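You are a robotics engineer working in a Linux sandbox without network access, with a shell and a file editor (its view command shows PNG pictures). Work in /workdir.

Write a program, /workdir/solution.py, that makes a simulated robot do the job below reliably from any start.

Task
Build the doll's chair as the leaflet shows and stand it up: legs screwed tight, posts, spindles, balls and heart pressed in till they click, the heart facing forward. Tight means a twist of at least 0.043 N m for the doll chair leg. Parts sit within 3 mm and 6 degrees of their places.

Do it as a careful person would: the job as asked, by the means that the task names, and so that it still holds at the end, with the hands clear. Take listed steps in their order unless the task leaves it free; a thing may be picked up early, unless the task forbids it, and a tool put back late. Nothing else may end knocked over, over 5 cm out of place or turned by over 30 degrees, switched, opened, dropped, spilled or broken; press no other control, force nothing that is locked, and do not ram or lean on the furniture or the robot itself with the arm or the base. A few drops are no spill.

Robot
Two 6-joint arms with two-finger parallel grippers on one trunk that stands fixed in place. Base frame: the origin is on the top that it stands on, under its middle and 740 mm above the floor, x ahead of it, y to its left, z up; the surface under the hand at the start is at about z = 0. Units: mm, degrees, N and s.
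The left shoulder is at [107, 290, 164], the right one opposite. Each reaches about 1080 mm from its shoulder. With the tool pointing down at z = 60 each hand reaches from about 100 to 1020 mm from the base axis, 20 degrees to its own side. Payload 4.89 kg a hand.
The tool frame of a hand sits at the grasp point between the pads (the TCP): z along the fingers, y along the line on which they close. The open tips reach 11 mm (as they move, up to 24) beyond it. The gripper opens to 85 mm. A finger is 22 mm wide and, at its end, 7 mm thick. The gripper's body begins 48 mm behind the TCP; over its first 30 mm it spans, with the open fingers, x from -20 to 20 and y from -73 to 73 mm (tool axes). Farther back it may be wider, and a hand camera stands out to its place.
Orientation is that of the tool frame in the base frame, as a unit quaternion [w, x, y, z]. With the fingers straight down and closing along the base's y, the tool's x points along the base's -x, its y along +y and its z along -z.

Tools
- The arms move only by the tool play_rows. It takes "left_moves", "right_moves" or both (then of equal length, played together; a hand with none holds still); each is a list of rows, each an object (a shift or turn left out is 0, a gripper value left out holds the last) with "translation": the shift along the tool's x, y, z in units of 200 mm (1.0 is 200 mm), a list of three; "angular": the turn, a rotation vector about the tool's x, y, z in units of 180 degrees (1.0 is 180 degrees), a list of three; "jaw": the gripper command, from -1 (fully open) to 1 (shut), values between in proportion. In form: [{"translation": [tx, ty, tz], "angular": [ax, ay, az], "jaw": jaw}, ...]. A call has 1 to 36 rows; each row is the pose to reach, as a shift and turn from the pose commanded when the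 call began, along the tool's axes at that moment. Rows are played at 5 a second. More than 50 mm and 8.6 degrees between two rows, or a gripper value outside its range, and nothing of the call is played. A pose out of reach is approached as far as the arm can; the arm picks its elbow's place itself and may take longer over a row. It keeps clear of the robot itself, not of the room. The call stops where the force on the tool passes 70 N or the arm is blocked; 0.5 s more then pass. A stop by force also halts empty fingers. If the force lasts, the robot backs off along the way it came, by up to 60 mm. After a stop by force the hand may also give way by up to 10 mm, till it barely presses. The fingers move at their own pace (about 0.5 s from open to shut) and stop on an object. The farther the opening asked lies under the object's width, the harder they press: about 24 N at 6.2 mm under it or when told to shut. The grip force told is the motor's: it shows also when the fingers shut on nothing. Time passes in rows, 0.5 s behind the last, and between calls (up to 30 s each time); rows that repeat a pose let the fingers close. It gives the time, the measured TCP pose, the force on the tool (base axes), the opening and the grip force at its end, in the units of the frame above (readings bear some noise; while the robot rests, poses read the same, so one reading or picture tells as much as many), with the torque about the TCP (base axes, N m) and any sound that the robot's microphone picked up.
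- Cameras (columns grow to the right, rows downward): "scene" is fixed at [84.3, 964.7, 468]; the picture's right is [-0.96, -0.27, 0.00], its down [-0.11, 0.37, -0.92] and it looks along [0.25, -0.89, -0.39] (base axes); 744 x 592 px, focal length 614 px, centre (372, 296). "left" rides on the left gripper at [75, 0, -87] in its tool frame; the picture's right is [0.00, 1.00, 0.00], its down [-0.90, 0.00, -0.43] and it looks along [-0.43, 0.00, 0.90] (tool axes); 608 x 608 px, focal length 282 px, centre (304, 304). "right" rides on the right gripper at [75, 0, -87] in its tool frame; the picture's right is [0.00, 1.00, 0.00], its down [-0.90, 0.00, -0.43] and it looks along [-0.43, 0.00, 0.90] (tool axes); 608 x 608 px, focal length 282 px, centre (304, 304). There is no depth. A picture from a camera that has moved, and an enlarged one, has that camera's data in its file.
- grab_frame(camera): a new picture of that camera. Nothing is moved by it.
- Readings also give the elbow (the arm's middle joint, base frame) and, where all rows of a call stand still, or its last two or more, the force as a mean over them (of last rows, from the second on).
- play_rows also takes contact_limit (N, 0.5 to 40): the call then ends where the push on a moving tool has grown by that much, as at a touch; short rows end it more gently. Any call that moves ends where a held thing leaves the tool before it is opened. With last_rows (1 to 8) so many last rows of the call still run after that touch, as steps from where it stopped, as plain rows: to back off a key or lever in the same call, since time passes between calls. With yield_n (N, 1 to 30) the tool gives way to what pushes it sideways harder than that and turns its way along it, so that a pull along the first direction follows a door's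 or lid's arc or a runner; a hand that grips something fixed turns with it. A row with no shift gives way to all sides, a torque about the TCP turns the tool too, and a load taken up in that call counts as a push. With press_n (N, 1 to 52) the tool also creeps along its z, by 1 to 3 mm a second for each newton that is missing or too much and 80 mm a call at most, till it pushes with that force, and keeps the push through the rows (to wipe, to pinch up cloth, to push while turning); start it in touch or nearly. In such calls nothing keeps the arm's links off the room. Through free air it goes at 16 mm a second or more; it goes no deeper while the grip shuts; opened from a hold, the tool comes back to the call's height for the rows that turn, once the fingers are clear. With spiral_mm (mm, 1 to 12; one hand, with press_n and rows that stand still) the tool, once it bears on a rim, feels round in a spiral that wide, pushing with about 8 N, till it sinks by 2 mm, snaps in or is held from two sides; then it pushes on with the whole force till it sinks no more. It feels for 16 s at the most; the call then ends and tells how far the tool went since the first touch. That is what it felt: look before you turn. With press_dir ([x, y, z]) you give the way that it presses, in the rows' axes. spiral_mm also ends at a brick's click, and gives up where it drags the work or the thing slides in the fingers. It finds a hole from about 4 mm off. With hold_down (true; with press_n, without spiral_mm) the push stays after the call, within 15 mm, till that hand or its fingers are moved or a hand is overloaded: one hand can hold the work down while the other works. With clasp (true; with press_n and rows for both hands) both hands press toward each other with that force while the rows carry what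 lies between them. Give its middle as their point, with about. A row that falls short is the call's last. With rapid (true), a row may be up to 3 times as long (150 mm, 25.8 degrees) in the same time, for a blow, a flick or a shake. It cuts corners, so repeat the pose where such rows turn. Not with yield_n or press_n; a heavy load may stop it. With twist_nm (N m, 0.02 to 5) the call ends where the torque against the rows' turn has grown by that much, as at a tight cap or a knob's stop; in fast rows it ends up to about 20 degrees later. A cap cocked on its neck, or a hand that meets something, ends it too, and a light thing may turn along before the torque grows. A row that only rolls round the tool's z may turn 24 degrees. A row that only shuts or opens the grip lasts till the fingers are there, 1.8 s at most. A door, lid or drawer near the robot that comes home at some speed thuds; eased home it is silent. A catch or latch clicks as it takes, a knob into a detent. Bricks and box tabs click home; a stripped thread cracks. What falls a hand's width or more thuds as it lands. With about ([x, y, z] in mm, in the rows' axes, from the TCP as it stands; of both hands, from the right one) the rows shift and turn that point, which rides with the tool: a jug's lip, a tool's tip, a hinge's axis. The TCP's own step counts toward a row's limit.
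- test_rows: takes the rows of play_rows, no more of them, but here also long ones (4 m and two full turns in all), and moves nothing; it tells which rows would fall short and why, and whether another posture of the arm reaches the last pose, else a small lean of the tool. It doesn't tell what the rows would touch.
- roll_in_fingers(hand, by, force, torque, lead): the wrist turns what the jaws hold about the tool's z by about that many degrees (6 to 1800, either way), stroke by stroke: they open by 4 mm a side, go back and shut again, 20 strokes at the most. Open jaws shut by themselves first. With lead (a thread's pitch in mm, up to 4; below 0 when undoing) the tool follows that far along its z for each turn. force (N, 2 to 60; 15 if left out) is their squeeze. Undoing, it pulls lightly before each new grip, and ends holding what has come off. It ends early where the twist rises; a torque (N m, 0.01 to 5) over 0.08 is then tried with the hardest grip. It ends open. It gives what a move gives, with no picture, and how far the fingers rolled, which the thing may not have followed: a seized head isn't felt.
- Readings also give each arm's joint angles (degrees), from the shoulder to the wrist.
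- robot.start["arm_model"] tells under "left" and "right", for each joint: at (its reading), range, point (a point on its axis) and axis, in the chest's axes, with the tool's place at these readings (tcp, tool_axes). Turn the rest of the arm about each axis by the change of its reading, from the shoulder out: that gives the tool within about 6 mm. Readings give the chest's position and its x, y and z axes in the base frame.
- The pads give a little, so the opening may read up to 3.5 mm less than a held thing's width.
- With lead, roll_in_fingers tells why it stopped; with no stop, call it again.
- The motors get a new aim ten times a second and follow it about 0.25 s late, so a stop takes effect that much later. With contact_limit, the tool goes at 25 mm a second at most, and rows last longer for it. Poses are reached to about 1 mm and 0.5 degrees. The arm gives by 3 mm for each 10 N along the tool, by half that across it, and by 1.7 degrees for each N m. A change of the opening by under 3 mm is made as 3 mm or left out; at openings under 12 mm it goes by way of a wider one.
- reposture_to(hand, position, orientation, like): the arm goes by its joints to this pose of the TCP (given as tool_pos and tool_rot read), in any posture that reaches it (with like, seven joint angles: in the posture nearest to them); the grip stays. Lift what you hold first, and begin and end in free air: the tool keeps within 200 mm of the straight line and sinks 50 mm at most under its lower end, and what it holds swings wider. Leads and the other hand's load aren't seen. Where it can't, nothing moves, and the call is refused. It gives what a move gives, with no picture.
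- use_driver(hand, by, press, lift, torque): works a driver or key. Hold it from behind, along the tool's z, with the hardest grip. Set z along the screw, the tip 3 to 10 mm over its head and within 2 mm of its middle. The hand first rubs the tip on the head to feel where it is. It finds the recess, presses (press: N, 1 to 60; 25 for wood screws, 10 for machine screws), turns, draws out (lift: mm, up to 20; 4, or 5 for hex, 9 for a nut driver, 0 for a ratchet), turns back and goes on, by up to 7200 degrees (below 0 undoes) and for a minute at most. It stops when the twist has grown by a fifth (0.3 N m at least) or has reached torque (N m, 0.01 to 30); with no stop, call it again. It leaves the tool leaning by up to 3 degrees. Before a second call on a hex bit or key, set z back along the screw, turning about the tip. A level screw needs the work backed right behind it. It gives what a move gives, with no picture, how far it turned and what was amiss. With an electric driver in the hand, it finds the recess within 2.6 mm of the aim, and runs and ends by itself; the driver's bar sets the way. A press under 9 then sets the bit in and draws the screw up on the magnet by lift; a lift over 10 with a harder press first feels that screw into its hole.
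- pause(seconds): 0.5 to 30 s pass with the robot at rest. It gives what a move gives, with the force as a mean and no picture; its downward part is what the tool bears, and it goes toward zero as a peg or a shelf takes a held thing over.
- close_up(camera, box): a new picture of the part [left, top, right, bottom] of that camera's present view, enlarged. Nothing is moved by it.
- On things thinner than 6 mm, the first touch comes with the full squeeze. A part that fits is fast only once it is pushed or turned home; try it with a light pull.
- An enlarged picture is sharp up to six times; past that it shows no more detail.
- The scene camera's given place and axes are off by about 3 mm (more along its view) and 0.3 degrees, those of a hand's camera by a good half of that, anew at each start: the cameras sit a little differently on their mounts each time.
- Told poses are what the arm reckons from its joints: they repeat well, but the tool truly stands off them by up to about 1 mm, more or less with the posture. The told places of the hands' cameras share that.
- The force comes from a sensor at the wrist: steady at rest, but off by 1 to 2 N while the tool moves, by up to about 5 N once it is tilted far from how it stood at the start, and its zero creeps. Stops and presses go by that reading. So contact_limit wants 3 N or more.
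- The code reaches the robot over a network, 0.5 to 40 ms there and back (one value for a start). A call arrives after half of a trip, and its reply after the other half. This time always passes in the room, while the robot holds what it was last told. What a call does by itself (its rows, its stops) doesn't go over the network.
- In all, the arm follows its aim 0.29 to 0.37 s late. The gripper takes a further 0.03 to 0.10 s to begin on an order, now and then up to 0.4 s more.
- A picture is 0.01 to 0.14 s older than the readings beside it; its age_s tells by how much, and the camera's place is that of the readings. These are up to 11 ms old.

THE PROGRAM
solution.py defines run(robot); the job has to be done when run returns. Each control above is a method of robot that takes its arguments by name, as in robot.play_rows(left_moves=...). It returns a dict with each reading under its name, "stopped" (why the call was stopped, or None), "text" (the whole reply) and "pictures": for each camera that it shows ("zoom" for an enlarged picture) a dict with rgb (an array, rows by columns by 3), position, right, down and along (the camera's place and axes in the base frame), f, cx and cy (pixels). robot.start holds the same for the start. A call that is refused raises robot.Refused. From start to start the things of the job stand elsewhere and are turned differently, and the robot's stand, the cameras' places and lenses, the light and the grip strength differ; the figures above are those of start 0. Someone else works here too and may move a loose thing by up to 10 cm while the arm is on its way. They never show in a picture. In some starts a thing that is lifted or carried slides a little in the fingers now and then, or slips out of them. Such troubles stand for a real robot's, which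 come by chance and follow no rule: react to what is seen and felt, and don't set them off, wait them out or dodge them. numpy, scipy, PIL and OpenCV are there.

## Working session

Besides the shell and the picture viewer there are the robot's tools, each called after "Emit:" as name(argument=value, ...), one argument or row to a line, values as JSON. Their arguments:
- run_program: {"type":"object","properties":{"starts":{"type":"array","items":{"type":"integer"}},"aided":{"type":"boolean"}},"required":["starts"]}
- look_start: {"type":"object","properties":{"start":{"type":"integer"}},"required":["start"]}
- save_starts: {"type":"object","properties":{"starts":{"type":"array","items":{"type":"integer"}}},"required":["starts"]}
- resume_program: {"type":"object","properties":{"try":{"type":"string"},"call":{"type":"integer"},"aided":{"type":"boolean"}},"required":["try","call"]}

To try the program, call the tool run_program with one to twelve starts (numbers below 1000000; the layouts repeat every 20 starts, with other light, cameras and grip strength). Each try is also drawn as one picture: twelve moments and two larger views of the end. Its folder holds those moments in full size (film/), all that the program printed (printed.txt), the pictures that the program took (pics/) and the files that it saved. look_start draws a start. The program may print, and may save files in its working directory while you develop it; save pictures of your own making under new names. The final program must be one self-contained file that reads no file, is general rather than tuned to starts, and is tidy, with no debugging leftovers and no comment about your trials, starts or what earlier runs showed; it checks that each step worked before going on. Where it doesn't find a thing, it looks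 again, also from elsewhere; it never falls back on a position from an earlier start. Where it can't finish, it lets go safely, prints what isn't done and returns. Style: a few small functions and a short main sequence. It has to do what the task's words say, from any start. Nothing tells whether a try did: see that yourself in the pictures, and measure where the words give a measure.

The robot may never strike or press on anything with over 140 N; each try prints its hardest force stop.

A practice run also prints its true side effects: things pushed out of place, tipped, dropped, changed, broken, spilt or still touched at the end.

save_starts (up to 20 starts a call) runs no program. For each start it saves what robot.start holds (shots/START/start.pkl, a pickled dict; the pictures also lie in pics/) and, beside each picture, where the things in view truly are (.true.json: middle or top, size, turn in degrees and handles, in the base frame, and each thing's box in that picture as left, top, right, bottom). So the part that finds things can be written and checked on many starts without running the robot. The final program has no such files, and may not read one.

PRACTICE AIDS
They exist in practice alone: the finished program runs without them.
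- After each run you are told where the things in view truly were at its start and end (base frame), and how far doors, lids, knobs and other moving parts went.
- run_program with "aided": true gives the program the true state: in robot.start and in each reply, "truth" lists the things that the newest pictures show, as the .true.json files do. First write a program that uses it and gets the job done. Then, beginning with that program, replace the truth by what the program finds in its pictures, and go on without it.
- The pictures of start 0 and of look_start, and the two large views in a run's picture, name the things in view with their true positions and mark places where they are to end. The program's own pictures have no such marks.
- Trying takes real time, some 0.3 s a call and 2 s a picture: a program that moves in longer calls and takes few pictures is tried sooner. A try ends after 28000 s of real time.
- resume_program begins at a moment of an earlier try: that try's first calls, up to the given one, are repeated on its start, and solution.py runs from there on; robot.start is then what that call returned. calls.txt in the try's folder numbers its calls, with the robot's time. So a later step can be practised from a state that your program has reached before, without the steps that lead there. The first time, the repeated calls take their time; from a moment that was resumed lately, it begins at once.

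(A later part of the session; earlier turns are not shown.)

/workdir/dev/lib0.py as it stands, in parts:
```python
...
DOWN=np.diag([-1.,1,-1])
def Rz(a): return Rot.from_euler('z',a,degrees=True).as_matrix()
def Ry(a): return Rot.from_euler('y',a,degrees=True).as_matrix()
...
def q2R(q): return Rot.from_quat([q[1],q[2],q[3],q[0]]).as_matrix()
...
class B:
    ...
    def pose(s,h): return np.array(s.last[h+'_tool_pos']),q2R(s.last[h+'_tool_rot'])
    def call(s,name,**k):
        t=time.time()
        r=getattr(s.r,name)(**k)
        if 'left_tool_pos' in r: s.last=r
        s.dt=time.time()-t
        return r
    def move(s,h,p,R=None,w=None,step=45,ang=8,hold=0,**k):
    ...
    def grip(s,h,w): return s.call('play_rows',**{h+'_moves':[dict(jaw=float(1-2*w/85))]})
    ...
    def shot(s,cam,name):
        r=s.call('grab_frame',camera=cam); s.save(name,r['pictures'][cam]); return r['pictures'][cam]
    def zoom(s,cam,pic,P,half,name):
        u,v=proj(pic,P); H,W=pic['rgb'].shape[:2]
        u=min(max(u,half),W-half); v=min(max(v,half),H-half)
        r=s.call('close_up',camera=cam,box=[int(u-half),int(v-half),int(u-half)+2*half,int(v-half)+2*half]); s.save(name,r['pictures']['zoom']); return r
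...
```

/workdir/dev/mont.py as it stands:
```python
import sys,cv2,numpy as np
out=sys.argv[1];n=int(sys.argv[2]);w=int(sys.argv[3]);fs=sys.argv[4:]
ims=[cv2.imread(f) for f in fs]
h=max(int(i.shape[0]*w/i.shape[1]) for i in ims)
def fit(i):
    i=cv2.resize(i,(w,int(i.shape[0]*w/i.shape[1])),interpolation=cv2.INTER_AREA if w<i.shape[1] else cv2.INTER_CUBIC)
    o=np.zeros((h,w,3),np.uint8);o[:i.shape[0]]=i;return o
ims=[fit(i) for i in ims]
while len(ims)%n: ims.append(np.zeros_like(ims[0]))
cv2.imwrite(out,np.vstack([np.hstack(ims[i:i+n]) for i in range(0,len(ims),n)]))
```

```bash
cd /workdir; cat >> dev/lib0.py <<'E'
def brief(r,h):
    R=q2R(r[h+'_tool_rot'])
    extra=[l for l in r['text'].split('\n') if not l.startswith(('left','right','chest','clock'))]
    return f"t={r['clock']} p={r[h+'_tool_pos']} z={np.round(R[:,2],3)} yaw={np.degrees(np.arctan2(-R[1,0],-R[0,0])):.1f} F={r[h+'_ft_force']} T={r[h+'_torque']} w={r[h+'_grip_width']} g={r[h+'_grasp_force']} "+' | '.join(extra)
def things(r,name): return [t for t in r['truth'] if name in t['name']]
def tb(r,*names): return '; '.join(f"{t['name'].split()[-1]} {t['centre']} y{t['yaw']} t{t['tilt']}" for t in r['truth'] if any(n in t['name'] for n in names))
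def fine(b,h,p,R,n=3,tol=0.15,v=True):
    for i in range(n):
        r=b.move(h,p,R,hold=2)
        e=b.pose(h)[0]-p
        if v: print('  fine',np.round(e,2),np.round(Rot.from_matrix(b.pose(h)[1]@R.T).as_rotvec(degrees=True),2))
        if np.abs(e).max()<tol: break
    return r
E
cat dev/lib0.py > solution.py; cat >> solution.py <<'E'
def run(robot):
    b=B(robot); h='left'
    seat=things(robot.start,'seat')[0]; legs=things(robot.start,'leg')
    M=Rz(seat['yaw']); c=np.array(seat['centre'])
    hole=c+M@[55,48,9]
    L=np.array(legs[3]['centre'])
    R=DOWN
    b.move(h,[L[0],L[1],200],R,w=40)
    fine(b,h,np.array([L[0],L[1],106]),R)
    print('grip',brief(b.grip(h,0),h))
    print('lift',brief(b.move(h,[L[0],L[1],130],R,step=10),h))
    b.move(h,[L[0],L[1],240],R)
    b.move(h,[hole[0],hole[1],240],R)
    fine(b,h,hole+[0,0,96+8],R)
    pic=b.shot(h,'a0'); r=b.zoom(h,pic,hole,50,'a1'); print(tb(r,'leg','seat'))
    # side view with the right hand
    b.move('right',[330,-130,250],Rz(90)@DOWN)
    r=b.move('right',[hole[0],hole[1]-90,110],Rz(90)@Ry(-35)@DOWN,hold=2); print(brief(r,'right'))
    pic2=b.shot('right','b0'); r=b.zoom('right',pic2,hole+[0,0,50],100,'b1')
    r=b.move(h,hole+[0,0,96-12],R,step=2,contact_limit=4); print('down',brief(r,h))
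    r=b.call('play_rows',left_moves=[{}]*5,press_n=6); print('press',brief(r,h))
    r=b.zoom('right',pic2,hole,50,'b2');print(tb(r,'leg','seat'))
    r=b.call('roll_in_fingers',hand=h,by=360,lead=1.5,torque=0.06); print('roll',brief(r,h),b.dt)
    r=b.zoom('right',pic2,hole,50,'b3');print(tb(r,'leg','seat'))
E
```

```text
(no output)
```

Emit:
run_program(
  starts=[9],
  aided=true,
)

```text
start 9: the program ran to its end; ended at 45 s after 22 calls; force stops 0; side effects: none; picture: runs/004_start9/film.png
truly, at the start (base frame, mm): doll chair seat middle [388.0, -20.0, 9.0], turned 85.0 degrees; chair top rail middle [498.0, -116.0, 14.0], turned -89.0 degrees; doll chair leg middle [230.0, 253.0, 65.0], turned -87.0 degrees; doll chair leg middle [233.0, 193.0, 65.0], turned -87.0 degrees; doll chair leg middle [290.0, 256.0, 65.0], turned -87.0 degrees; doll chair leg middle [293.0, 196.0, 65.0], turned -87.0 degrees; chair back post middle [238.0, -182.0, 81.0], turned 93.0 degrees; chair back post middle [242.0, -272.0, 81.0], turned 93.0 degrees; chair spindle middle [240.0, -227.0, 79.0], turned 93.0 degrees; chair spindle middle [187.0, -162.0, 79.0], turned 93.0 degrees; chair spindle middle [189.0, -207.0, 79.0], turned 93.0 degrees; chair spindle middle [191.0, -252.0, 79.0], turned 93.0 degrees; chair spindle middle [194.0, -297.0, 79.0], turned 93.0 degrees; chair ball finial middle [224.0, 125.0, 13.0], turned 161.0 degrees; chair ball finial middle [484.0, 260.0, 13.0], turned 137.0 degrees; wooden heart middle [254.0, 59.0, 19.0], turned -56.0 degrees
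truly, at the end (base frame, mm): doll chair seat middle [389.0, -21.0, 9.0], turned 84.0 degrees; chair top rail middle [498.0, -116.0, 14.0], turned -89.0 degrees; doll chair leg middle [230.0, 253.0, 65.0], turned -87.0 degrees; doll chair leg middle [233.0, 193.0, 65.0], turned -87.0 degrees; doll chair leg middle [290.0, 256.0, 65.0], turned -87.0 degrees; doll chair leg middle [346.0, 38.0, 66.0], turned -87.0 degrees; chair back post middle [238.0, -182.0, 81.0], turned 93.0 degrees; chair back post middle [242.0, -272.0, 81.0], turned 93.0 degrees; chair spindle middle [240.0, -227.0, 79.0], turned 93.0 degrees; chair spindle middle [187.0, -162.0, 79.0], turned 93.0 degrees; chair spindle middle [189.0, -207.0, 79.0], turned 93.0 degrees; chair spindle middle [191.0, -252.0, 79.0], turned 93.0 degrees; chair spindle middle [194.0, -297.0, 79.0], turned 93.0 degrees; chair ball finial middle [224.0, 125.0, 13.0], turned 161.0 degrees; chair ball finial middle [484.0, 260.0, 13.0], turned 137.0 degrees; wooden heart middle [254.0, 59.0, 19.0], turned -56.0 degrees
  fine [-0.8 -0.4  0.4] [0. 0. 0.]
  fine [ 0.4 -0.2 -0.6] [0. 0. 0.]
  fine [0.1 0.7 0.4] [0. 0. 0.]
grip t=7.8 p=[293.1, 196.7, 106.5] z=[ 0.  0. -1.] yaw=-0.0 F=[-0.1, -0.1, 0.8] T=[0.01, -0.02, 0.0] w=16.7 g=30.4 
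lift t=9.1 p=[293.4, 195.8, 129.6] z=[ 0.  0. -1.] yaw=-0.0 F=[0.3, -0.2, -0.5] T=[0.03, 0.05, -0.01] w=16.7 g=31.2 
  fine [-0.48  0.43  0.2 ] [0. 0. 0.]
  fine [-0.48  0.43  0.3 ] [0. 0. 0.]
  fine [ 0.82 -0.57  0.3 ] [0. 0. 0.]
seat [388.0, -20.0, 9.0] y85.0 t180; leg [230.0, 253.0, 65.0] y-87.0 t180; leg [233.0, 193.0, 65.0] y-87.0 t180; leg [290.0, 256.0, 65.0] y-87.0 t180; leg [345.0, 38.0, 81.0] y-87.0 t179
t=21.5 p=[346.3, -51.3, 110.6] z=[ 0.002  0.575 -0.818] yaw=90.2 F=[0.5, 0.1, -0.4] T=[0.06, 0.08, 0.03] w=85.3 g=0.1 
down t=23.4 p=[345.8, 38.4, 114.3] z=[ 0.  0. -1.] yaw=-0.0 F=[-0.3, 0.0, 1.1] T=[-0.01, -0.06, 0.01] w=16.7 g=30.7 stopped in row 7 (left hand): the force on the tool changed by as much as was asked; the commanded pose now lies on the row's line, as far along as the tool got
press t=25.1 p=[345.9, 38.3, 114.2] z=[ 0.  0. -1.] yaw=-0.0 F=[-0.7, 0.2, 5.5] T=[0.04, -0.03, 0.0] w=16.7 g=30.6 
seat [388.0, -20.0, 9.0] y85.0 t180; leg [230.0, 253.0, 65.0] y-87.0 t180; leg [233.0, 193.0, 65.0] y-87.0 t180; leg [290.0, 256.0, 65.0] y-87.0 t180; leg [345.0, 38.0, 73.0] y-87.0 t179
roll t=44.5 p=[346.8, 38.3, 107.4] z=[-0.    -0.006 -1.   ] yaw=179.7 F=[-0.1, 0.0, 0.3] T=[-0.01, -0.02, 0.0] w=25.1 g=0.1 fingers rolled: 360.0 | strokes: 3 11.86328387260437
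seat [389.0, -21.0, 9.0] y84.0 t180; leg [230.0, 253.0, 65.0] y-87.0 t180; leg [233.0, 193.0, 65.0] y-87.0 t180; leg [290.0, 256.0, 65.0] y-87.0 t180; leg [346.0, 38.0, 66.0] y-87.0 t180
```

```bash
cd /workdir/runs/004_start9; python3 ../../dev/mont.py ../../dev/m.jpg 3 500 a0.png a1.png b0.png b1.png b2.png b3.png
```

```text
(no output)
```

View /workdir/dev/m.jpg

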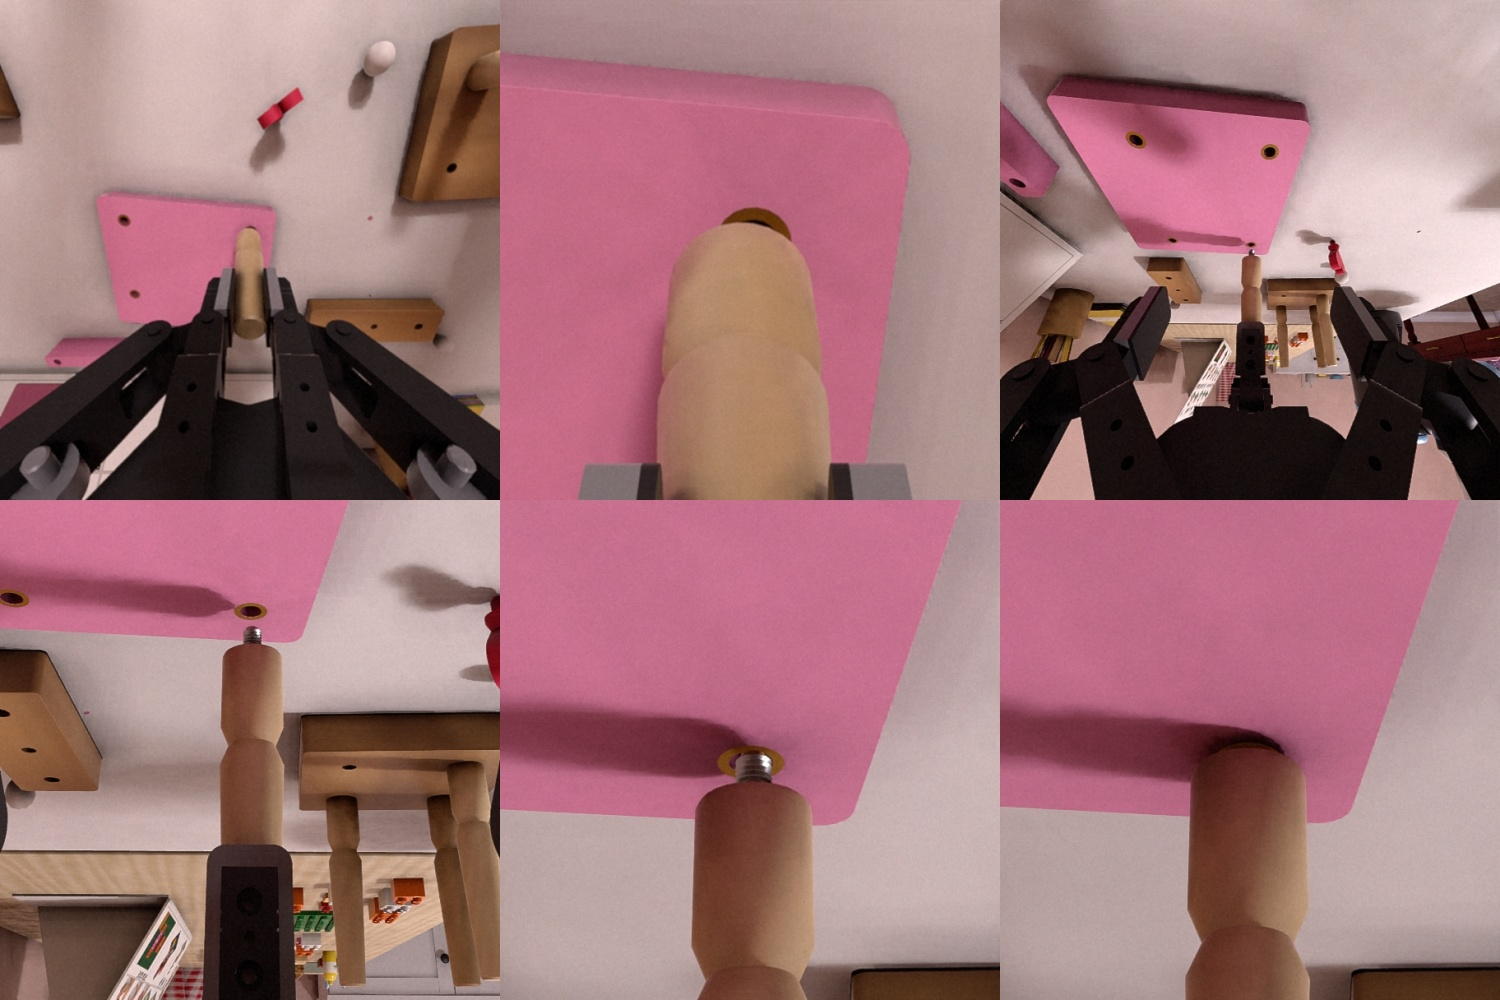

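```bash
cd /workdir; cat dev/lib0.py > solution.py; cat >> solution.py <<'E'
def run(robot):
    b=B(robot); h='left'
    r=b.call('pause',seconds=0.5)
    r=b.call('roll_in_fingers',hand=h,by=1200,lead=1.5,torque=0.06); print('roll',brief(r,h),b.dt)
    r=b.call('grab_frame',camera='right'); print(things(r,'leg')[3],tb(r,'seat'))
    p,R=b.pose(h)
    b.move(h,p+[0,0,100],R,hold=3)
    p0,R=b.pose(h); cmd=np.zeros(3)
    def st(d,hold=2):
        nonlocal cmd
        d=np.array(d,float); cmd=cmd+d
        row=dict(translation=list(map(float,R.T@d/200)))
        r=b.call('play_rows',left_moves=[row]*(1+hold))
        print('cmd',np.round(cmd,2),'err',np.round(b.pose(h)[0]-p0-cmd,2),r['left_tool_rot'])
    for i in range(2): st([0,0,0])
    for i in range(8): st([0.3,0,0])
    for i in range(8): st([-0.3,0,0])
    for i in range(4): st([0,1,0])
    for i in range(4): st([0,-1,0])
    for i in range(4): st([0,0,-3])
    for i in range(3): st([0,0,20]);st([0,0,-20])
    for i in range(2): st([20,0,0]);st([-20,0,0])
    for i in range(3):
        b.call('pause',seconds=2); print(np.round(b.pose(h)[0]-p0-cmd,2))
    print(b.call('grab_frame',camera='left')['pictures']['left']|{'rgb':0})
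E
```

```text
(no output)
```

Emit:
resume_program(
  try="runs/004_start9",
  call=21,
  aided=true,
)

```text
start 9: the program ran to its end; ended at 168 s after 48 calls; force stops 0; side effects: none; picture: runs/005_start9/film.png
truly, at the start (base frame, mm): doll chair seat middle [388.0, -20.0, 9.0], turned 85.0 degrees; chair top rail middle [498.0, -116.0, 14.0], turned -89.0 degrees; doll chair leg middle [230.0, 253.0, 65.0], turned -87.0 degrees; doll chair leg middle [233.0, 193.0, 65.0], turned -87.0 degrees; doll chair leg middle [290.0, 256.0, 65.0], turned -87.0 degrees; doll chair leg middle [293.0, 196.0, 65.0], turned -87.0 degrees; chair back post middle [238.0, -182.0, 81.0], turned 93.0 degrees; chair back post middle [242.0, -272.0, 81.0], turned 93.0 degrees; chair spindle middle [240.0, -227.0, 79.0], turned 93.0 degrees; chair spindle middle [187.0, -162.0, 79.0], turned 93.0 degrees; chair spindle middle [189.0, -207.0, 79.0], turned 93.0 degrees; chair spindle middle [191.0, -252.0, 79.0], turned 93.0 degrees; chair spindle middle [194.0, -297.0, 79.0], turned 93.0 degrees; chair ball finial middle [224.0, 125.0, 13.0], turned 161.0 degrees; chair ball finial middle [484.0, 260.0, 13.0], turned 137.0 degrees; wooden heart middle [254.0, 59.0, 19.0], turned -56.0 degrees
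truly, at the end (base frame, mm): doll chair seat middle [387.0, -25.0, 9.0], turned 80.0 degrees; chair top rail middle [498.0, -116.0, 14.0], turned -89.0 degrees; doll chair leg middle [230.0, 253.0, 65.0], turned -87.0 degrees; doll chair leg middle [233.0, 193.0, 65.0], turned -87.0 degrees; doll chair leg middle [290.0, 256.0, 65.0], turned -87.0 degrees; doll chair leg middle [349.0, 37.0, 64.0], turned 82.0 degrees; chair back post middle [238.0, -182.0, 81.0], turned 93.0 degrees; chair back post middle [242.0, -272.0, 81.0], turned 93.0 degrees; chair spindle middle [240.0, -227.0, 79.0], turned 93.0 degrees; chair spindle middle [187.0, -162.0, 79.0], turned 93.0 degrees; chair spindle middle [189.0, -207.0, 79.0], turned 93.0 degrees; chair spindle middle [191.0, -252.0, 79.0], turned 93.0 degrees; chair spindle middle [194.0, -297.0, 79.0], turned 93.0 degrees; chair ball finial middle [224.0, 125.0, 13.0], turned 161.0 degrees; chair ball finial middle [484.0, 260.0, 13.0], turned 137.0 degrees; wooden heart middle [254.0, 59.0, 19.0], turned -56.0 degrees
  0. ] err [-0.3  0.3  0.2] [-0.004, 0.996, -0.091, -0.004]
cmd [2.1 0.  0. ] err [-0.   0.3  0.2] [-0.004, 0.996, -0.091, -0.004]
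cmd [1.8 0.  0. ] err [0.3 0.3 0.2] [-0.004, 0.996, -0.091, -0.004]
cmd [1.5 0.  0. ] err [-0.6  0.   0. ] [-0.004, 0.996, -0.091, -0.004]
cmd [1.2 0.  0. ] err [-0.3  0.   0. ] [-0.004, 0.996, -0.091, -0.004]
cmd [0.9 0.  0. ] err [-0.  0.  0.] [-0.004, 0.996, -0.091, -0.004]
cmd [0.6 0.  0. ] err [-0.4  0.1  0.1] [-0.004, 0.996, -0.091, -0.004]
cmd [0.3 0.  0. ] err [-0.1  0.1  0.1] [-0.004, 0.996, -0.091, -0.004]
cmd [-0.  0.  0.] err [-0.5  0.   0. ] [-0.004, 0.996, -0.091, -0.004]
cmd [-0.  1.  0.] err [-0.3 -0.2 -0.2] [-0.004, 0.996, -0.091, -0.004]
cmd [-0.  2.  0.] err [-0.4  0.  -0.2] [-0.004, 0.996, -0.091, -0.004]
cmd [-0.  3.  0.] err [-0.3  0.1 -0.1] [-0.004, 0.996, -0.091, -0.004]
cmd [-0.  4.  0.] err [-0.5  0.1 -0.1] [-0.004, 0.996, -0.091, -0.004]
cmd [-0.  3.  0.] err [-0.4 -0.1 -0.1] [-0.004, 0.996, -0.091, -0.004]
cmd [-0.  2.  0.] err [-0.3 -0.3 -0.1] [-0.004, 0.996, -0.091, -0.004]
cmd [-0.  1.  0.] err [-0.4 -0.2 -0.1] [-0.004, 0.996, -0.091, -0.004]
cmd [-0.  0.  0.] err [-0.5  0.  -0.2] [-0.004, 0.996, -0.091, -0.004]
cmd [-0.  0. -3.] err [-0.4 -0.3 -0.3] [-0.004, 0.996, -0.091, -0.004]
cmd [-0.  0. -6.] err [-0.5 -0.2 -0.6] [-0.004, 0.996, -0.091, -0.004]
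cmd [-0.  0. -9.] err [-0.3 -0.1 -0.3] [-0.004, 0.996, -0.091, -0.004]
cmd [ -0.   0. -12.] err [-0.4 -0.1 -0.5] [-0.004, 0.996, -0.091, -0.004]
cmd [-0.  0.  8.] err [-0.3  0.  -0.2] [-0.004, 0.996, -0.091, -0.004]
cmd [ -0.   0. -12.] err [-0.4  0.   0.1] [-0.004, 0.996, -0.091, -0.004]
cmd [-0.  0.  8.] err [-0.6  0.1  0.3] [-0.004, 0.996, -0.091, -0.004]
cmd [ -0.   0. -12.] err [-0.7  0.1  0. ] [-0.004, 0.996, -0.091, -0.004]
cmd [-0.  0.  8.] err [-0.9  0.3 -0.3] [-0.004, 0.996, -0.091, -0.004]
cmd [ -0.   0. -12.] err [-1.   0.1  0. ] [-0.004, 0.996, -0.091, -0.004]
cmd [ 20.   0. -12.] err [-0.4  0.5 -0.4] [-0.004, 0.996, -0.091, -0.005]
cmd [  0.   0. -12.] err [-0.6  0.6 -0.1] [-0.004, 0.996, -0.091, -0.004]
cmd [ 20.   0. -12.] err [-0.4  0.5  0. ] [-0.004, 0.996, -0.091, -0.004]
cmd [  0.   0. -12.] err [-0.2 -0.1  0. ] [-0.004, 0.996, -0.091, -0.004]
[-0.2 -0.1  0. ]
[-0.2 -0.1  0. ]
[-0.2 -0.1  0. ]
{'position': array([421.6,  22.7, 278.6]), 'right': array([-0.1822, -0.9832, -0.0077]), 'down': array([-0.8838,  0.1604,  0.4395]), 'along': array([-0.431 ,  0.087 , -0.8982]), 'f': 282.3, 'cx': 304.0, 'cy': 304.0, 'age_s': 0.096, 'rgb': 0}
```

```bash
cd /workdir/runs/005_start9; head -14 printed.txt; tail -3 calls.txt; head -26 calls.txt | tail -6
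```

```text
roll t=106.4 p=[346.9, 37.1, 104.0] z=[-0.007  0.009 -1.   ] yaw=169.6 F=[-0.5, 0.0, 0.3] T=[-0.01, -0.07, 0.0] w=25.1 g=0.1 fingers rolled: 910.0 | strokes: 6 38.48661971092224
{'name': 'doll chair leg', 'centre': [349.0, 37.0, 64.0], 'size': [19.0, 19.0, 110.0], 'yaw': 82.0, 'tilt': 180, 'foot_top_z': [9.0, 119.0]} seat [387.0, -25.0, 9.0] y80.0 t180
cmd [0. 0. 0.] err [0. 0. 0.] [-0.004, 0.996, -0.091, -0.004]
cmd [0. 0. 0.] err [0. 0. 0.] [-0.004, 0.996, -0.091, -0.004]
cmd [0.3 0.  0. ] err [-0.3 -0.1  0. ] [-0.004, 0.996, -0.091, -0.004]
cmd [0.6 0.  0. ] err [-0.6 -0.1  0. ] [-0.004, 0.996, -0.091, -0.004]
cmd [0.9 0.  0. ] err [-0.1  0.1  0.1] [-0.004, 0.996, -0.091, -0.004]
cmd [1.2 0.  0. ] err [-0.4  0.1  0.1] [-0.004, 0.996, -0.091, -0.004]
cmd [1.5 0.  0. ] err [-0.7  0.1  0.1] [-0.004, 0.996, -0.091, -0.004]
cmd [1.8 0.  0. ] err [-1.   0.1  0.1] [-0.004, 0.996, -0.091, -0.004]
cmd [2.1 0.  0. ] err [-0.   0.3  0.2] [-0.004, 0.996, -0.091, -0.004]
cmd [2.4 0.  0. ] err [-0.3  0.3  0.2] [-0.004, 0.996, -0.091, -0.004]
cmd [2.1 0.  0. ] err [-0.   0.3  0.2] [-0.004, 0.996, -0.091, -0.004]
cmd [1.8 0.  0. ] err [0.3 0.3 0.2] [-0.004, 0.996, -0.091, -0.004]
67 165.7 s pause
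68 168.2 s pause
69 168.2 s grab_frame
21 44.5 s roll_in_fingers
22 45.5 s pause
23 106.4 s roll_in_fingers
24 106.4 s grab_frame
25 108.4 s play_rows
26 109.7 s play_rows
```

```bash
cd /workdir; python3 - <<'E'
s=open('dev/lib0.py').read()
s=s.replace("if not l.startswith(('left','right','chest','clock'))]","if not l.startswith(('left_','right_','chest','clock','left joints','right joints'))]")
open('dev/lib0.py','w').write(s)
E
cat dev/lib0.py > solution.py; cat >> solution.py <<'E'
def run(robot):
    b=B(robot); h='left'
    print({k:v for k,v in robot.start.items() if not k.startswith(('left_','right_','text','truth','pictures','arm_model'))})
    p,R=b.pose(h)
    b.move(h,[348,37,105],Rz(120)@DOWN)
    print(brief(b.grip(h,0),h))
    r=b.call('play_rows',left_moves=[{}]*5,press_n=15,hold_down=True); print('press',brief(r,h))
    for i in range(14):
        row=dict(angular=[0,0,6/180])
        r=b.call('play_rows',left_moves=[row]*4,press_n=15,hold_down=True); print(brief(r,h))
    r=b.call('grab_frame',camera='right'); print(things(r,'leg')[3],tb(r,'seat'))
    b.grip(h,30)
    p,R=b.pose(h)
    b.move(h,p+[0,0,60],DOWN,hold=3)
    pic=b.shot(h,'a')
    for i in range(8):
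        r=b.call('play_rows',left_moves=[dict(translation=[0,0.2/200,0])]*3)
        z=b.zoom(h,pic,[330,-70,18],50,f'z{i}')['pictures']['zoom']
        g=z['rgb'].astype(float); m=(g[...,2]<0.6*np.median(g[...,2])).astype(np.uint8)
        n,lab,st,cen=cv2.connectedComponentsWithStats(m); k=1+np.argmin([np.hypot(*(c-304))+1000*(s[4]<500) for c,s in zip(cen[1:],st[1:])])
        print(r['left_tool_pos'],z['position'],z['right'],np.round(cen[k],2))
E
```

```text
(no output)
```

Emit:
resume_program(
  try="runs/005_start9",
  call=23,
  aided=true,
)

```text
start 9: the program ran to its end; ended at 136 s after 37 calls; force stops 0; side effects: none; picture: runs/006_start9/film.png
truly, at the start (base frame, mm): doll chair seat middle [388.0, -20.0, 9.0], turned 85.0 degrees; chair top rail middle [498.0, -116.0, 14.0], turned -89.0 degrees; doll chair leg middle [230.0, 253.0, 65.0], turned -87.0 degrees; doll chair leg middle [233.0, 193.0, 65.0], turned -87.0 degrees; doll chair leg middle [290.0, 256.0, 65.0], turned -87.0 degrees; doll chair leg middle [293.0, 196.0, 65.0], turned -87.0 degrees; chair back post middle [238.0, -182.0, 81.0], turned 93.0 degrees; chair back post middle [242.0, -272.0, 81.0], turned 93.0 degrees; chair spindle middle [240.0, -227.0, 79.0], turned 93.0 degrees; chair spindle middle [187.0, -162.0, 79.0], turned 93.0 degrees; chair spindle middle [189.0, -207.0, 79.0], turned 93.0 degrees; chair spindle middle [191.0, -252.0, 79.0], turned 93.0 degrees; chair spindle middle [194.0, -297.0, 79.0], turned 93.0 degrees; chair ball finial middle [224.0, 125.0, 13.0], turned 161.0 degrees; chair ball finial middle [484.0, 260.0, 13.0], turned 137.0 degrees; wooden heart middle [254.0, 59.0, 19.0], turned -56.0 degrees
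truly, at the end (base frame, mm): doll chair seat middle [386.0, -26.0, 9.0], turned 80.0 degrees; chair top rail middle [498.0, -116.0, 14.0], turned -89.0 degrees; doll chair leg middle [230.0, 253.0, 65.0], turned -87.0 degrees; doll chair leg middle [233.0, 193.0, 65.0], turned -87.0 degrees; doll chair leg middle [290.0, 256.0, 65.0], turned -87.0 degrees; doll chair leg middle [348.0, 36.0, 64.0], turned 82.0 degrees; chair back post middle [238.0, -182.0, 81.0], turned 93.0 degrees; chair back post middle [242.0, -272.0, 81.0], turned 93.0 degrees; chair spindle middle [240.0, -227.0, 79.0], turned 93.0 degrees; chair spindle middle [187.0, -162.0, 79.0], turned 93.0 degrees; chair spindle middle [189.0, -207.0, 79.0], turned 93.0 degrees; chair spindle middle [191.0, -252.0, 79.0], turned 93.0 degrees; chair spindle middle [194.0, -297.0, 79.0], turned 93.0 degrees; chair ball finial middle [224.0, 125.0, 13.0], turned 161.0 degrees; chair ball finial middle [484.0, 260.0, 13.0], turned 137.0 degrees; wooden heart middle [254.0, 59.0, 19.0], turned -56.0 degrees
s at the shoulder); short by 0.0 mm and 6.0 degrees)
t=118.9 p=[346.8, 36.1, 105.1] z=[ 0.008  0.012 -1.   ] yaw=147.5 F=[-1.1, 5.3, 15.8] T=[0.13, 0.03, 0.01] w=16.7 g=30.9 left hand out of reach, approached as far as the arm can: row 1 (row 1: joint 6 at its end (1 is at the shoulder); short by 0.0 mm and 6.0 degrees)
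t=119.8 p=[346.8, 36.1, 105.1] z=[ 0.008  0.012 -1.   ] yaw=147.5 F=[-1.2, 5.1, 15.6] T=[0.14, 0.02, 0.01] w=16.7 g=30.9 left hand out of reach, approached as far as the arm can: row 1 (row 1: joint 6 at its end (1 is at the shoulder); short by 0.0 mm and 6.0 degrees)
t=120.7 p=[346.8, 36.1, 105.1] z=[ 0.008  0.012 -1.   ] yaw=147.5 F=[-1.2, 5.3, 15.9] T=[0.12, 0.02, 0.02] w=16.7 g=30.8 left hand out of reach, approached as far as the arm can: row 1 (row 1: joint 6 at its end (1 is at the shoulder); short by 0.0 mm and 6.0 degrees)
t=121.6 p=[346.8, 36.1, 105.1] z=[ 0.008  0.012 -1.   ] yaw=147.5 F=[-1.2, 5.6, 15.5] T=[0.08, 0.01, 0.02] w=16.7 g=31.0 left hand out of reach, approached as far as the arm can: row 1 (row 1: joint 6 at its end (1 is at the shoulder); short by 0.0 mm and 6.0 degrees)
t=122.5 p=[346.8, 36.1, 105.1] z=[ 0.008  0.012 -1.   ] yaw=147.5 F=[-1.1, 5.6, 15.7] T=[0.09, 0.03, 0.01] w=16.7 g=31.4 left hand out of reach, approached as far as the arm can: row 1 (row 1: joint 6 at its end (1 is at the shoulder); short by 0.0 mm and 6.0 degrees)
t=123.4 p=[346.8, 36.1, 105.1] z=[ 0.008  0.012 -1.   ] yaw=147.5 F=[-0.9, 5.4, 15.7] T=[0.11, 0.05, 0.01] w=16.7 g=30.8 left hand out of reach, approached as far as the arm can: row 1 (row 1: joint 6 at its end (1 is at the shoulder); short by 0.0 mm and 6.0 degrees)
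{'name': 'doll chair leg', 'centre': [348.0, 36.0, 64.0], 'size': [19.0, 19.0, 110.0], 'yaw': 82.0, 'tilt': 180, 'foot_top_z': [9.0, 119.0]} seat [386.0, -26.0, 9.0] y80.0 t180
[345.9, 35.7, 99.7] [409.5  -6.  185.9] [-0.54   -0.8416 -0.0095] [323.09 276.59]
[345.9, 35.6, 99.7] [409.5  -6.  185.9] [-0.54   -0.8416 -0.0094] [322.86 276.51]
[345.9, 35.7, 99.7] [409.5  -6.  185.9] [-0.54   -0.8416 -0.0095] [323.01 276.64]
[346.3, 34.7, 99.4] [409.3  -7.2 185.6] [-0.5399 -0.8417 -0.0095] [313.13 282.6 ]
[346.3, 34.7, 99.4] [409.3  -7.2 185.7] [-0.5399 -0.8417 -0.0095] [313.14 282.59]
[346.3, 34.7, 99.4] [409.3  -7.2 185.7] [-0.5399 -0.8417 -0.0095] [313.07 282.65]
[345.2, 34.6, 99.5] [408.4  -7.1 186.1] [-0.5399 -0.8417 -0.0094] [309.44 273.77]
[345.2, 34.6, 99.5] [408.4  -7.1 186. ] [-0.5399 -0.8417 -0.0094] [309.83 273.88]
```

```bash
cd /workdir; cat >> dev/lib0.py <<'E'
def roll(b,h,deg,step=20,hold=0,**k):
    n=max(1,int(np.ceil(abs(deg)/step)))
    rows=[dict(angular=[0,0,deg*i/n/180]) for i in range(1,n+1)]
    return b.call('play_rows',**{h+'_moves':rows+[rows[-1]]*hold},**k)
class Kin:
    def __init__(s,m,chest):
        k=[0,1,3,4,5,6]
        s.at=np.array(m['at'])[k]; s.rng=np.array(m['range'])[k]; s.pt=np.array(m['point'])[k]+chest
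        s.ax=np.array(m['axis'])[k]; s.ax/=np.linalg.norm(s.ax,axis=1)[:,None]; s.tcp=np.array(m['tcp'])+chest; s.R=np.array(m['tool_axes']).T
    def fk(s,q):
        R=np.eye(3);t=np.zeros(3);P=[];A=[]
        Ms=Rot.from_rotvec(s.ax*(q-s.at)[:,None],degrees=True).as_matrix()
        for p,a,M in zip(s.pt,s.ax,Ms):
            P.append(R@p+t);A.append(R@a); t=t+R@(p-M@p); R=R@M
        return R@s.tcp+t,R@s.R,np.array(P),np.array(A)
    def ik(s,p,R,q):
        q=np.array(q,float)
        for i in range(60):
            p0,R0,P,A=s.fk(q); e=np.r_[(p-p0)/300,Rot.from_matrix(R@R0.T).as_rotvec()]
            if np.abs(e).max()<1e-4: return q
            J=np.c_[np.cross(A,p0-P)/300,A].T
            d=np.linalg.solve(J.T@J+1e-4*np.eye(6),J.T@e); q+=np.degrees(d*min(1,0.4/np.abs(d).max()))
        return None
E
cat dev/lib0.py > solution.py; cat >> solution.py <<'E'
def run(robot):
    b=B(robot); h='left'
    print({k:v for k,v in robot.start.items() if not k.startswith(('left_','right_','text','truth','pictures','arm_model','chest'))})
    print(brief(roll(b,h,-200,hold=2),h))
    b.move(h,[349,37,105],Rz(10)@DOWN,hold=2)
    print(brief(b.grip(h,0),h))
    r=b.call('play_rows',left_moves=[{}]*5,press_n=15,hold_down=True); print('press',brief(r,h))
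    for i in range(12):
        row=dict(angular=[0,0,5/180])
        r=b.call('play_rows',left_moves=[row]*4,press_n=15,hold_down=True); print(brief(r,h))
        if i%3==2: r=b.call('grab_frame',camera='right'); print(things(r,'leg')[3]['yaw'],tb(r,'seat'))
E
```

```text
(no output)
```

Emit:
resume_program(
  try="runs/005_start9",
  call=23,
  aided=true,
)

```text
start 9: the program ran to its end; ended at 132 s after 20 calls; force stops 0; side effects: ch leg is still touched; picture: runs/007_start9/film.png
truly, at the start (base frame, mm): doll chair seat middle [388.0, -20.0, 9.0], turned 85.0 degrees; chair top rail middle [498.0, -116.0, 14.0], turned -89.0 degrees; doll chair leg middle [230.0, 253.0, 65.0], turned -87.0 degrees; doll chair leg middle [233.0, 193.0, 65.0], turned -87.0 degrees; doll chair leg middle [290.0, 256.0, 65.0], turned -87.0 degrees; doll chair leg middle [293.0, 196.0, 65.0], turned -87.0 degrees; chair back post middle [238.0, -182.0, 81.0], turned 93.0 degrees; chair back post middle [242.0, -272.0, 81.0], turned 93.0 degrees; chair spindle middle [240.0, -227.0, 79.0], turned 93.0 degrees; chair spindle middle [187.0, -162.0, 79.0], turned 93.0 degrees; chair spindle middle [189.0, -207.0, 79.0], turned 93.0 degrees; chair spindle middle [191.0, -252.0, 79.0], turned 93.0 degrees; chair spindle middle [194.0, -297.0, 79.0], turned 93.0 degrees; chair ball finial middle [224.0, 125.0, 13.0], turned 161.0 degrees; chair ball finial middle [484.0, 260.0, 13.0], turned 137.0 degrees; wooden heart middle [254.0, 59.0, 19.0], turned -56.0 degrees
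truly, at the end (base frame, mm): doll chair seat middle [386.0, -25.0, 9.0], turned 80.0 degrees; chair top rail middle [498.0, -116.0, 14.0], turned -89.0 degrees; doll chair leg middle [230.0, 253.0, 65.0], turned -87.0 degrees; doll chair leg middle [233.0, 193.0, 65.0], turned -87.0 degrees; doll chair leg middle [290.0, 256.0, 65.0], turned -87.0 degrees; doll chair leg middle [349.0, 37.0, 64.0], turned 22.0 degrees; chair back post middle [238.0, -182.0, 81.0], turned 93.0 degrees; chair back post middle [242.0, -272.0, 81.0], turned 93.0 degrees; chair spindle middle [240.0, -227.0, 79.0], turned 93.0 degrees; chair spindle middle [187.0, -162.0, 79.0], turned 93.0 degrees; chair spindle middle [189.0, -207.0, 79.0], turned 93.0 degrees; chair spindle middle [191.0, -252.0, 79.0], turned 93.0 degrees; chair spindle middle [194.0, -297.0, 79.0], turned 93.0 degrees; chair ball finial middle [224.0, 125.0, 13.0], turned 161.0 degrees; chair ball finial middle [484.0, 260.0, 13.0], turned 137.0 degrees; wooden heart middle [254.0, 59.0, 19.0], turned -56.0 degrees
{'stopped': None, 'clock': 106.4, 'fingers rolled': 910.0, 'strokes': 6}
t=109.5 p=[347.1, 37.2, 104.1] z=[-0.004  0.006 -1.   ] yaw=9.4 F=[-0.4, -0.6, 0.1] T=[0.08, -0.06, 0.0] w=25.1 g=0.1 
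t=111.9 p=[348.7, 37.4, 105.6] z=[-0.004 -0.002 -1.   ] yaw=10.2 F=[0.1, -0.4, 0.2] T=[0.03, -0.04, 0.0] w=16.5 g=30.6 
press t=113.6 p=[348.8, 37.3, 105.6] z=[-0.004 -0.    -1.   ] yaw=10.2 F=[-3.5, 2.8, 15.6] T=[0.1, 0.08, -0.01] w=16.5 g=31.0 
t=115.2 p=[348.8, 37.2, 105.6] z=[-0.004 -0.    -1.   ] yaw=5.0 F=[-3.6, 3.0, 16.4] T=[0.05, 0.07, 0.0] w=16.5 g=30.6 
t=116.7 p=[348.8, 37.2, 105.5] z=[-0.004  0.    -1.   ] yaw=-0.0 F=[-3.9, 2.3, 15.5] T=[0.14, 0.01, 0.0] w=16.5 g=30.5 
t=118.2 p=[348.8, 37.2, 105.5] z=[-0.004  0.    -1.   ] yaw=-4.8 F=[-3.5, 2.4, 16.3] T=[0.11, 0.06, 0.0] w=16.5 g=30.9 
67.0 seat [386.0, -25.0, 9.0] y80.0 t180
t=119.7 p=[348.8, 37.2, 105.5] z=[-0.004  0.    -1.   ] yaw=-10.0 F=[-3.0, 2.8, 13.6] T=[0.0, 0.06, -0.01] w=16.5 g=30.7 
t=121.2 p=[348.8, 37.2, 105.5] z=[-0.002  0.    -1.   ] yaw=-14.9 F=[-3.2, 2.8, 16.4] T=[0.07, 0.12, 0.0] w=16.5 g=30.3 
t=122.7 p=[348.8, 37.2, 105.5] z=[-0.002  0.    -1.   ] yaw=-19.9 F=[-2.7, 2.3, 13.4] T=[0.06, 0.08, 0.01] w=16.5 g=31.0 
52.0 seat [386.0, -25.0, 9.0] y80.0 t180
t=124.2 p=[348.8, 37.2, 105.5] z=[-0.002  0.    -1.   ] yaw=-25.0 F=[-3.7, 2.4, 16.3] T=[0.13, 0.05, 0.01] w=16.5 g=31.6 
t=125.8 p=[348.8, 37.2, 105.4] z=[-0.002  0.001 -1.   ] yaw=-29.8 F=[-3.2, 2.0, 13.7] T=[0.09, 0.02, 0.01] w=16.5 g=30.6 
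t=127.3 p=[348.8, 37.2, 105.4] z=[-0.002  0.001 -1.   ] yaw=-34.9 F=[-3.4, 2.6, 16.4] T=[0.1, 0.09, 0.02] w=16.5 g=31.0 
37.0 seat [386.0, -25.0, 9.0] y80.0 t180
t=128.8 p=[348.8, 37.2, 105.4] z=[-0.002  0.001 -1.   ] yaw=-39.9 F=[-3.2, 1.9, 13.4] T=[0.11, 0.01, 0.01] w=16.5 g=30.8 
t=130.3 p=[348.8, 37.2, 105.4] z=[-0.002  0.001 -1.   ] yaw=-44.9 F=[-3.4, 2.0, 13.8] T=[0.09, -0.02, 0.0] w=16.5 g=30.7 
t=131.8 p=[348.8, 37.2, 105.4] z=[-0.002  0.001 -1.   ] yaw=-49.9 F=[-3.8, 3.1, 15.7] T=[0.02, 0.03, 0.01] w=16.5 g=30.6 
22.0 seat [386.0, -25.0, 9.0] y80.0 t180
```

```bash
cd /workdir; cat dev/lib0.py > solution.py; cat >> solution.py <<'E'
def run(robot):
    b=B(robot); h='left'
    tot=0;step=20;hi=0
    for i in range(70):
        if b.last['left_joint angles'][6]<-150:
            b.grip(h,26); roll(b,h,-300,hold=2); b.grip(h,0); b.call('play_rows',left_moves=[{}]*5,press_n=15,hold_down=True)
        row=dict(angular=[0,0,step/180]); tot+=step
        r=b.call('play_rows',left_moves=[row]*4,press_n=15,hold_down=True)
        r2=b.call('pause',seconds=1)
        print(tot,brief(r,h),r2['left_torque'],r2['left_ft_force'])
        if abs(r['left_torque'][2])>0.025: step=5; hi+=1
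        if i%6==5: r=b.call('grab_frame',camera='right'); print(things(r,'leg')[3]['yaw'],things(r,'leg')[3]['centre'],tb(r,'seat'))
        if hi>22: break
E
tail -2 runs/007_start9/calls.txt
```

```text
42 131.8 s play_rows
43 131.8 s grab_frame
```

Emit:
resume_program(
  try="runs/007_start9",
  call=42,
  aided=true,
)

```text
start 9: the program ran to its end; ended at 231 s after 69 calls; force stops 0; side effects: ch leg is still touched; picture: runs/008_start9/film.png
truly, at the start (base frame, mm): doll chair seat middle [388.0, -20.0, 9.0], turned 85.0 degrees; chair top rail middle [498.0, -116.0, 14.0], turned -89.0 degrees; doll chair leg middle [230.0, 253.0, 65.0], turned -87.0 degrees; doll chair leg middle [233.0, 193.0, 65.0], turned -87.0 degrees; doll chair leg middle [290.0, 256.0, 65.0], turned -87.0 degrees; doll chair leg middle [293.0, 196.0, 65.0], turned -87.0 degrees; chair back post middle [238.0, -182.0, 81.0], turned 93.0 degrees; chair back post middle [242.0, -272.0, 81.0], turned 93.0 degrees; chair spindle middle [240.0, -227.0, 79.0], turned 93.0 degrees; chair spindle middle [187.0, -162.0, 79.0], turned 93.0 degrees; chair spindle middle [189.0, -207.0, 79.0], turned 93.0 degrees; chair spindle middle [191.0, -252.0, 79.0], turned 93.0 degrees; chair spindle middle [194.0, -297.0, 79.0], turned 93.0 degrees; chair ball finial middle [224.0, 125.0, 13.0], turned 161.0 degrees; chair ball finial middle [484.0, 260.0, 13.0], turned 137.0 degrees; wooden heart middle [254.0, 59.0, 19.0], turned -56.0 degrees
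truly, at the end (base frame, mm): doll chair seat middle [385.0, -26.0, 9.0], turned 78.0 degrees; chair top rail middle [498.0, -116.0, 14.0], turned -89.0 degrees; doll chair leg middle [230.0, 253.0, 65.0], turned -87.0 degrees; doll chair leg middle [233.0, 193.0, 65.0], turned -87.0 degrees; doll chair leg middle [290.0, 256.0, 65.0], turned -87.0 degrees; doll chair leg middle [349.0, 37.0, 63.0], turned -150.0 degrees; chair back post middle [238.0, -182.0, 81.0], turned 93.0 degrees; chair back post middle [242.0, -272.0, 81.0], turned 93.0 degrees; chair spindle middle [240.0, -227.0, 79.0], turned 93.0 degrees; chair spindle middle [187.0, -162.0, 79.0], turned 93.0 degrees; chair spindle middle [189.0, -207.0, 79.0], turned 93.0 degrees; chair spindle middle [191.0, -252.0, 79.0], turned 93.0 degrees; chair spindle middle [194.0, -297.0, 79.0], turned 93.0 degrees; chair ball finial middle [224.0, 125.0, 13.0], turned 161.0 degrees; chair ball finial middle [484.0, 260.0, 13.0], turned 137.0 degrees; wooden heart middle [254.0, 59.0, 19.0], turned -56.0 degrees
] w=16.7 g=30.8  [0.05, 0.03, 0.07] [-3.5, 2.0, 13.6]
205 t=189.8 p=[348.5, 36.6, 96.8] z=[-0.004  0.    -1.   ] yaw=45.4 F=[-4.0, 2.8, 15.9] T=[0.05, 0.04, 0.22] w=16.7 g=31.2  [0.07, 0.03, 0.19] [-4.1, 2.7, 15.8]
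210 t=192.8 p=[348.6, 36.9, 96.6] z=[-0.005 -0.004 -1.   ] yaw=40.7 F=[-2.7, 0.0, 15.1] T=[0.03, 0.1, 0.32] w=17.3 g=30.8  [0.07, 0.07, 0.27] [-3.0, -0.2, 15.1]
-149.0 [349.0, 37.0, 63.0] seat [386.0, -25.0, 9.0] y80.0 t180
215 t=195.8 p=[348.7, 36.9, 96.1] z=[-0.003  0.001 -1.   ] yaw=35.4 F=[-3.8, 2.8, 14.8] T=[0.11, 0.07, 0.21] w=17.3 g=30.9  [0.15, 0.09, 0.2] [-3.5, 2.5, 14.9]
220 t=198.9 p=[348.8, 36.9, 95.7] z=[-0.001  0.002 -1.   ] yaw=30.4 F=[-4.2, 2.6, 15.1] T=[0.13, 0.01, 0.18] w=17.3 g=30.9  [0.1, 0.04, 0.16] [-3.9, 2.9, 14.9]
225 t=201.9 p=[348.8, 36.9, 95.4] z=[-0.     0.002 -1.   ] yaw=25.4 F=[-3.5, 2.3, 13.3] T=[0.07, 0.04, 0.13] w=17.3 g=31.0  [0.07, 0.04, 0.11] [-4.0, 2.8, 15.7]
230 t=204.9 p=[348.9, 37.0, 95.0] z=[ 0.002  0.    -1.   ] yaw=20.4 F=[-3.8, 2.6, 15.7] T=[0.09, 0.03, 0.11] w=17.3 g=31.1  [0.12, -0.02, 0.08] [-4.2, 2.3, 16.0]
235 t=207.9 p=[348.7, 37.0, 94.5] z=[ 0.002  0.    -1.   ] yaw=15.4 F=[-3.2, 2.5, 15.7] T=[0.04, 0.08, 0.22] w=16.7 g=30.6  [0.1, 0.08, 0.19] [-3.1, 2.0, 15.7]
240 t=210.9 p=[348.9, 37.0, 94.2] z=[ 0.004  0.    -1.   ] yaw=10.7 F=[-3.7, 2.2, 15.8] T=[0.03, -0.03, 0.32] w=17.3 g=30.8  [0.07, -0.02, 0.26] [-3.5, 2.0, 15.7]
-150.0 [349.0, 37.0, 63.0] seat [386.0, -26.0, 9.0] y79.0 t180
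245 t=214.0 p=[349.2, 37.2, 93.9] z=[ 0.    -0.002 -1.   ] yaw=5.7 F=[-2.8, 2.6, 15.7] T=[0.04, 0.08, 0.22] w=17.6 g=30.8  [0.09, 0.07, 0.2] [-2.8, 2.4, 15.5]
250 t=217.0 p=[349.3, 37.2, 93.4] z=[ 0.002 -0.002 -1.   ] yaw=0.3 F=[-2.7, 2.4, 15.8] T=[0.03, 0.06, 0.17] w=17.6 g=30.6  [0.07, 0.04, 0.15] [-2.7, 2.2, 15.5]
255 t=220.0 p=[349.0, 36.9, 92.7] z=[ 0.004 -0.002 -1.   ] yaw=-4.5 F=[-0.2, 2.0, 15.5] T=[0.09, -0.01, 0.11] w=17.6 g=30.8  [0.07, -0.03, 0.1] [-0.3, 2.1, 15.4]
260 t=223.1 p=[349.0, 36.9, 92.2] z=[ 0.006 -0.003 -1.   ] yaw=-9.8 F=[-0.2, 2.5, 14.1] T=[0.0, -0.05, 0.11] w=17.3 g=30.4  [0.02, -0.03, 0.09] [-0.1, 2.4, 14.3]
265 t=226.1 p=[349.3, 36.9, 92.2] z=[ 0.004  0.001 -1.   ] yaw=-14.6 F=[0.3, 1.4, 14.2] T=[0.12, -0.01, 0.21] w=17.3 g=30.3  [0.12, -0.01, 0.17] [0.3, 1.5, 14.2]
270 t=229.1 p=[349.2, 36.8, 92.0] z=[ 0.008 -0.001 -1.   ] yaw=-19.3 F=[-0.4, 1.7, 14.4] T=[0.02, 0.01, 0.28] w=17.3 g=30.7  [-0.01, -0.02, 0.27] [-0.7, 1.8, 14.2]
-150.0 [349.0, 37.0, 63.0] seat [385.0, -26.0, 9.0] y78.0 t180
```

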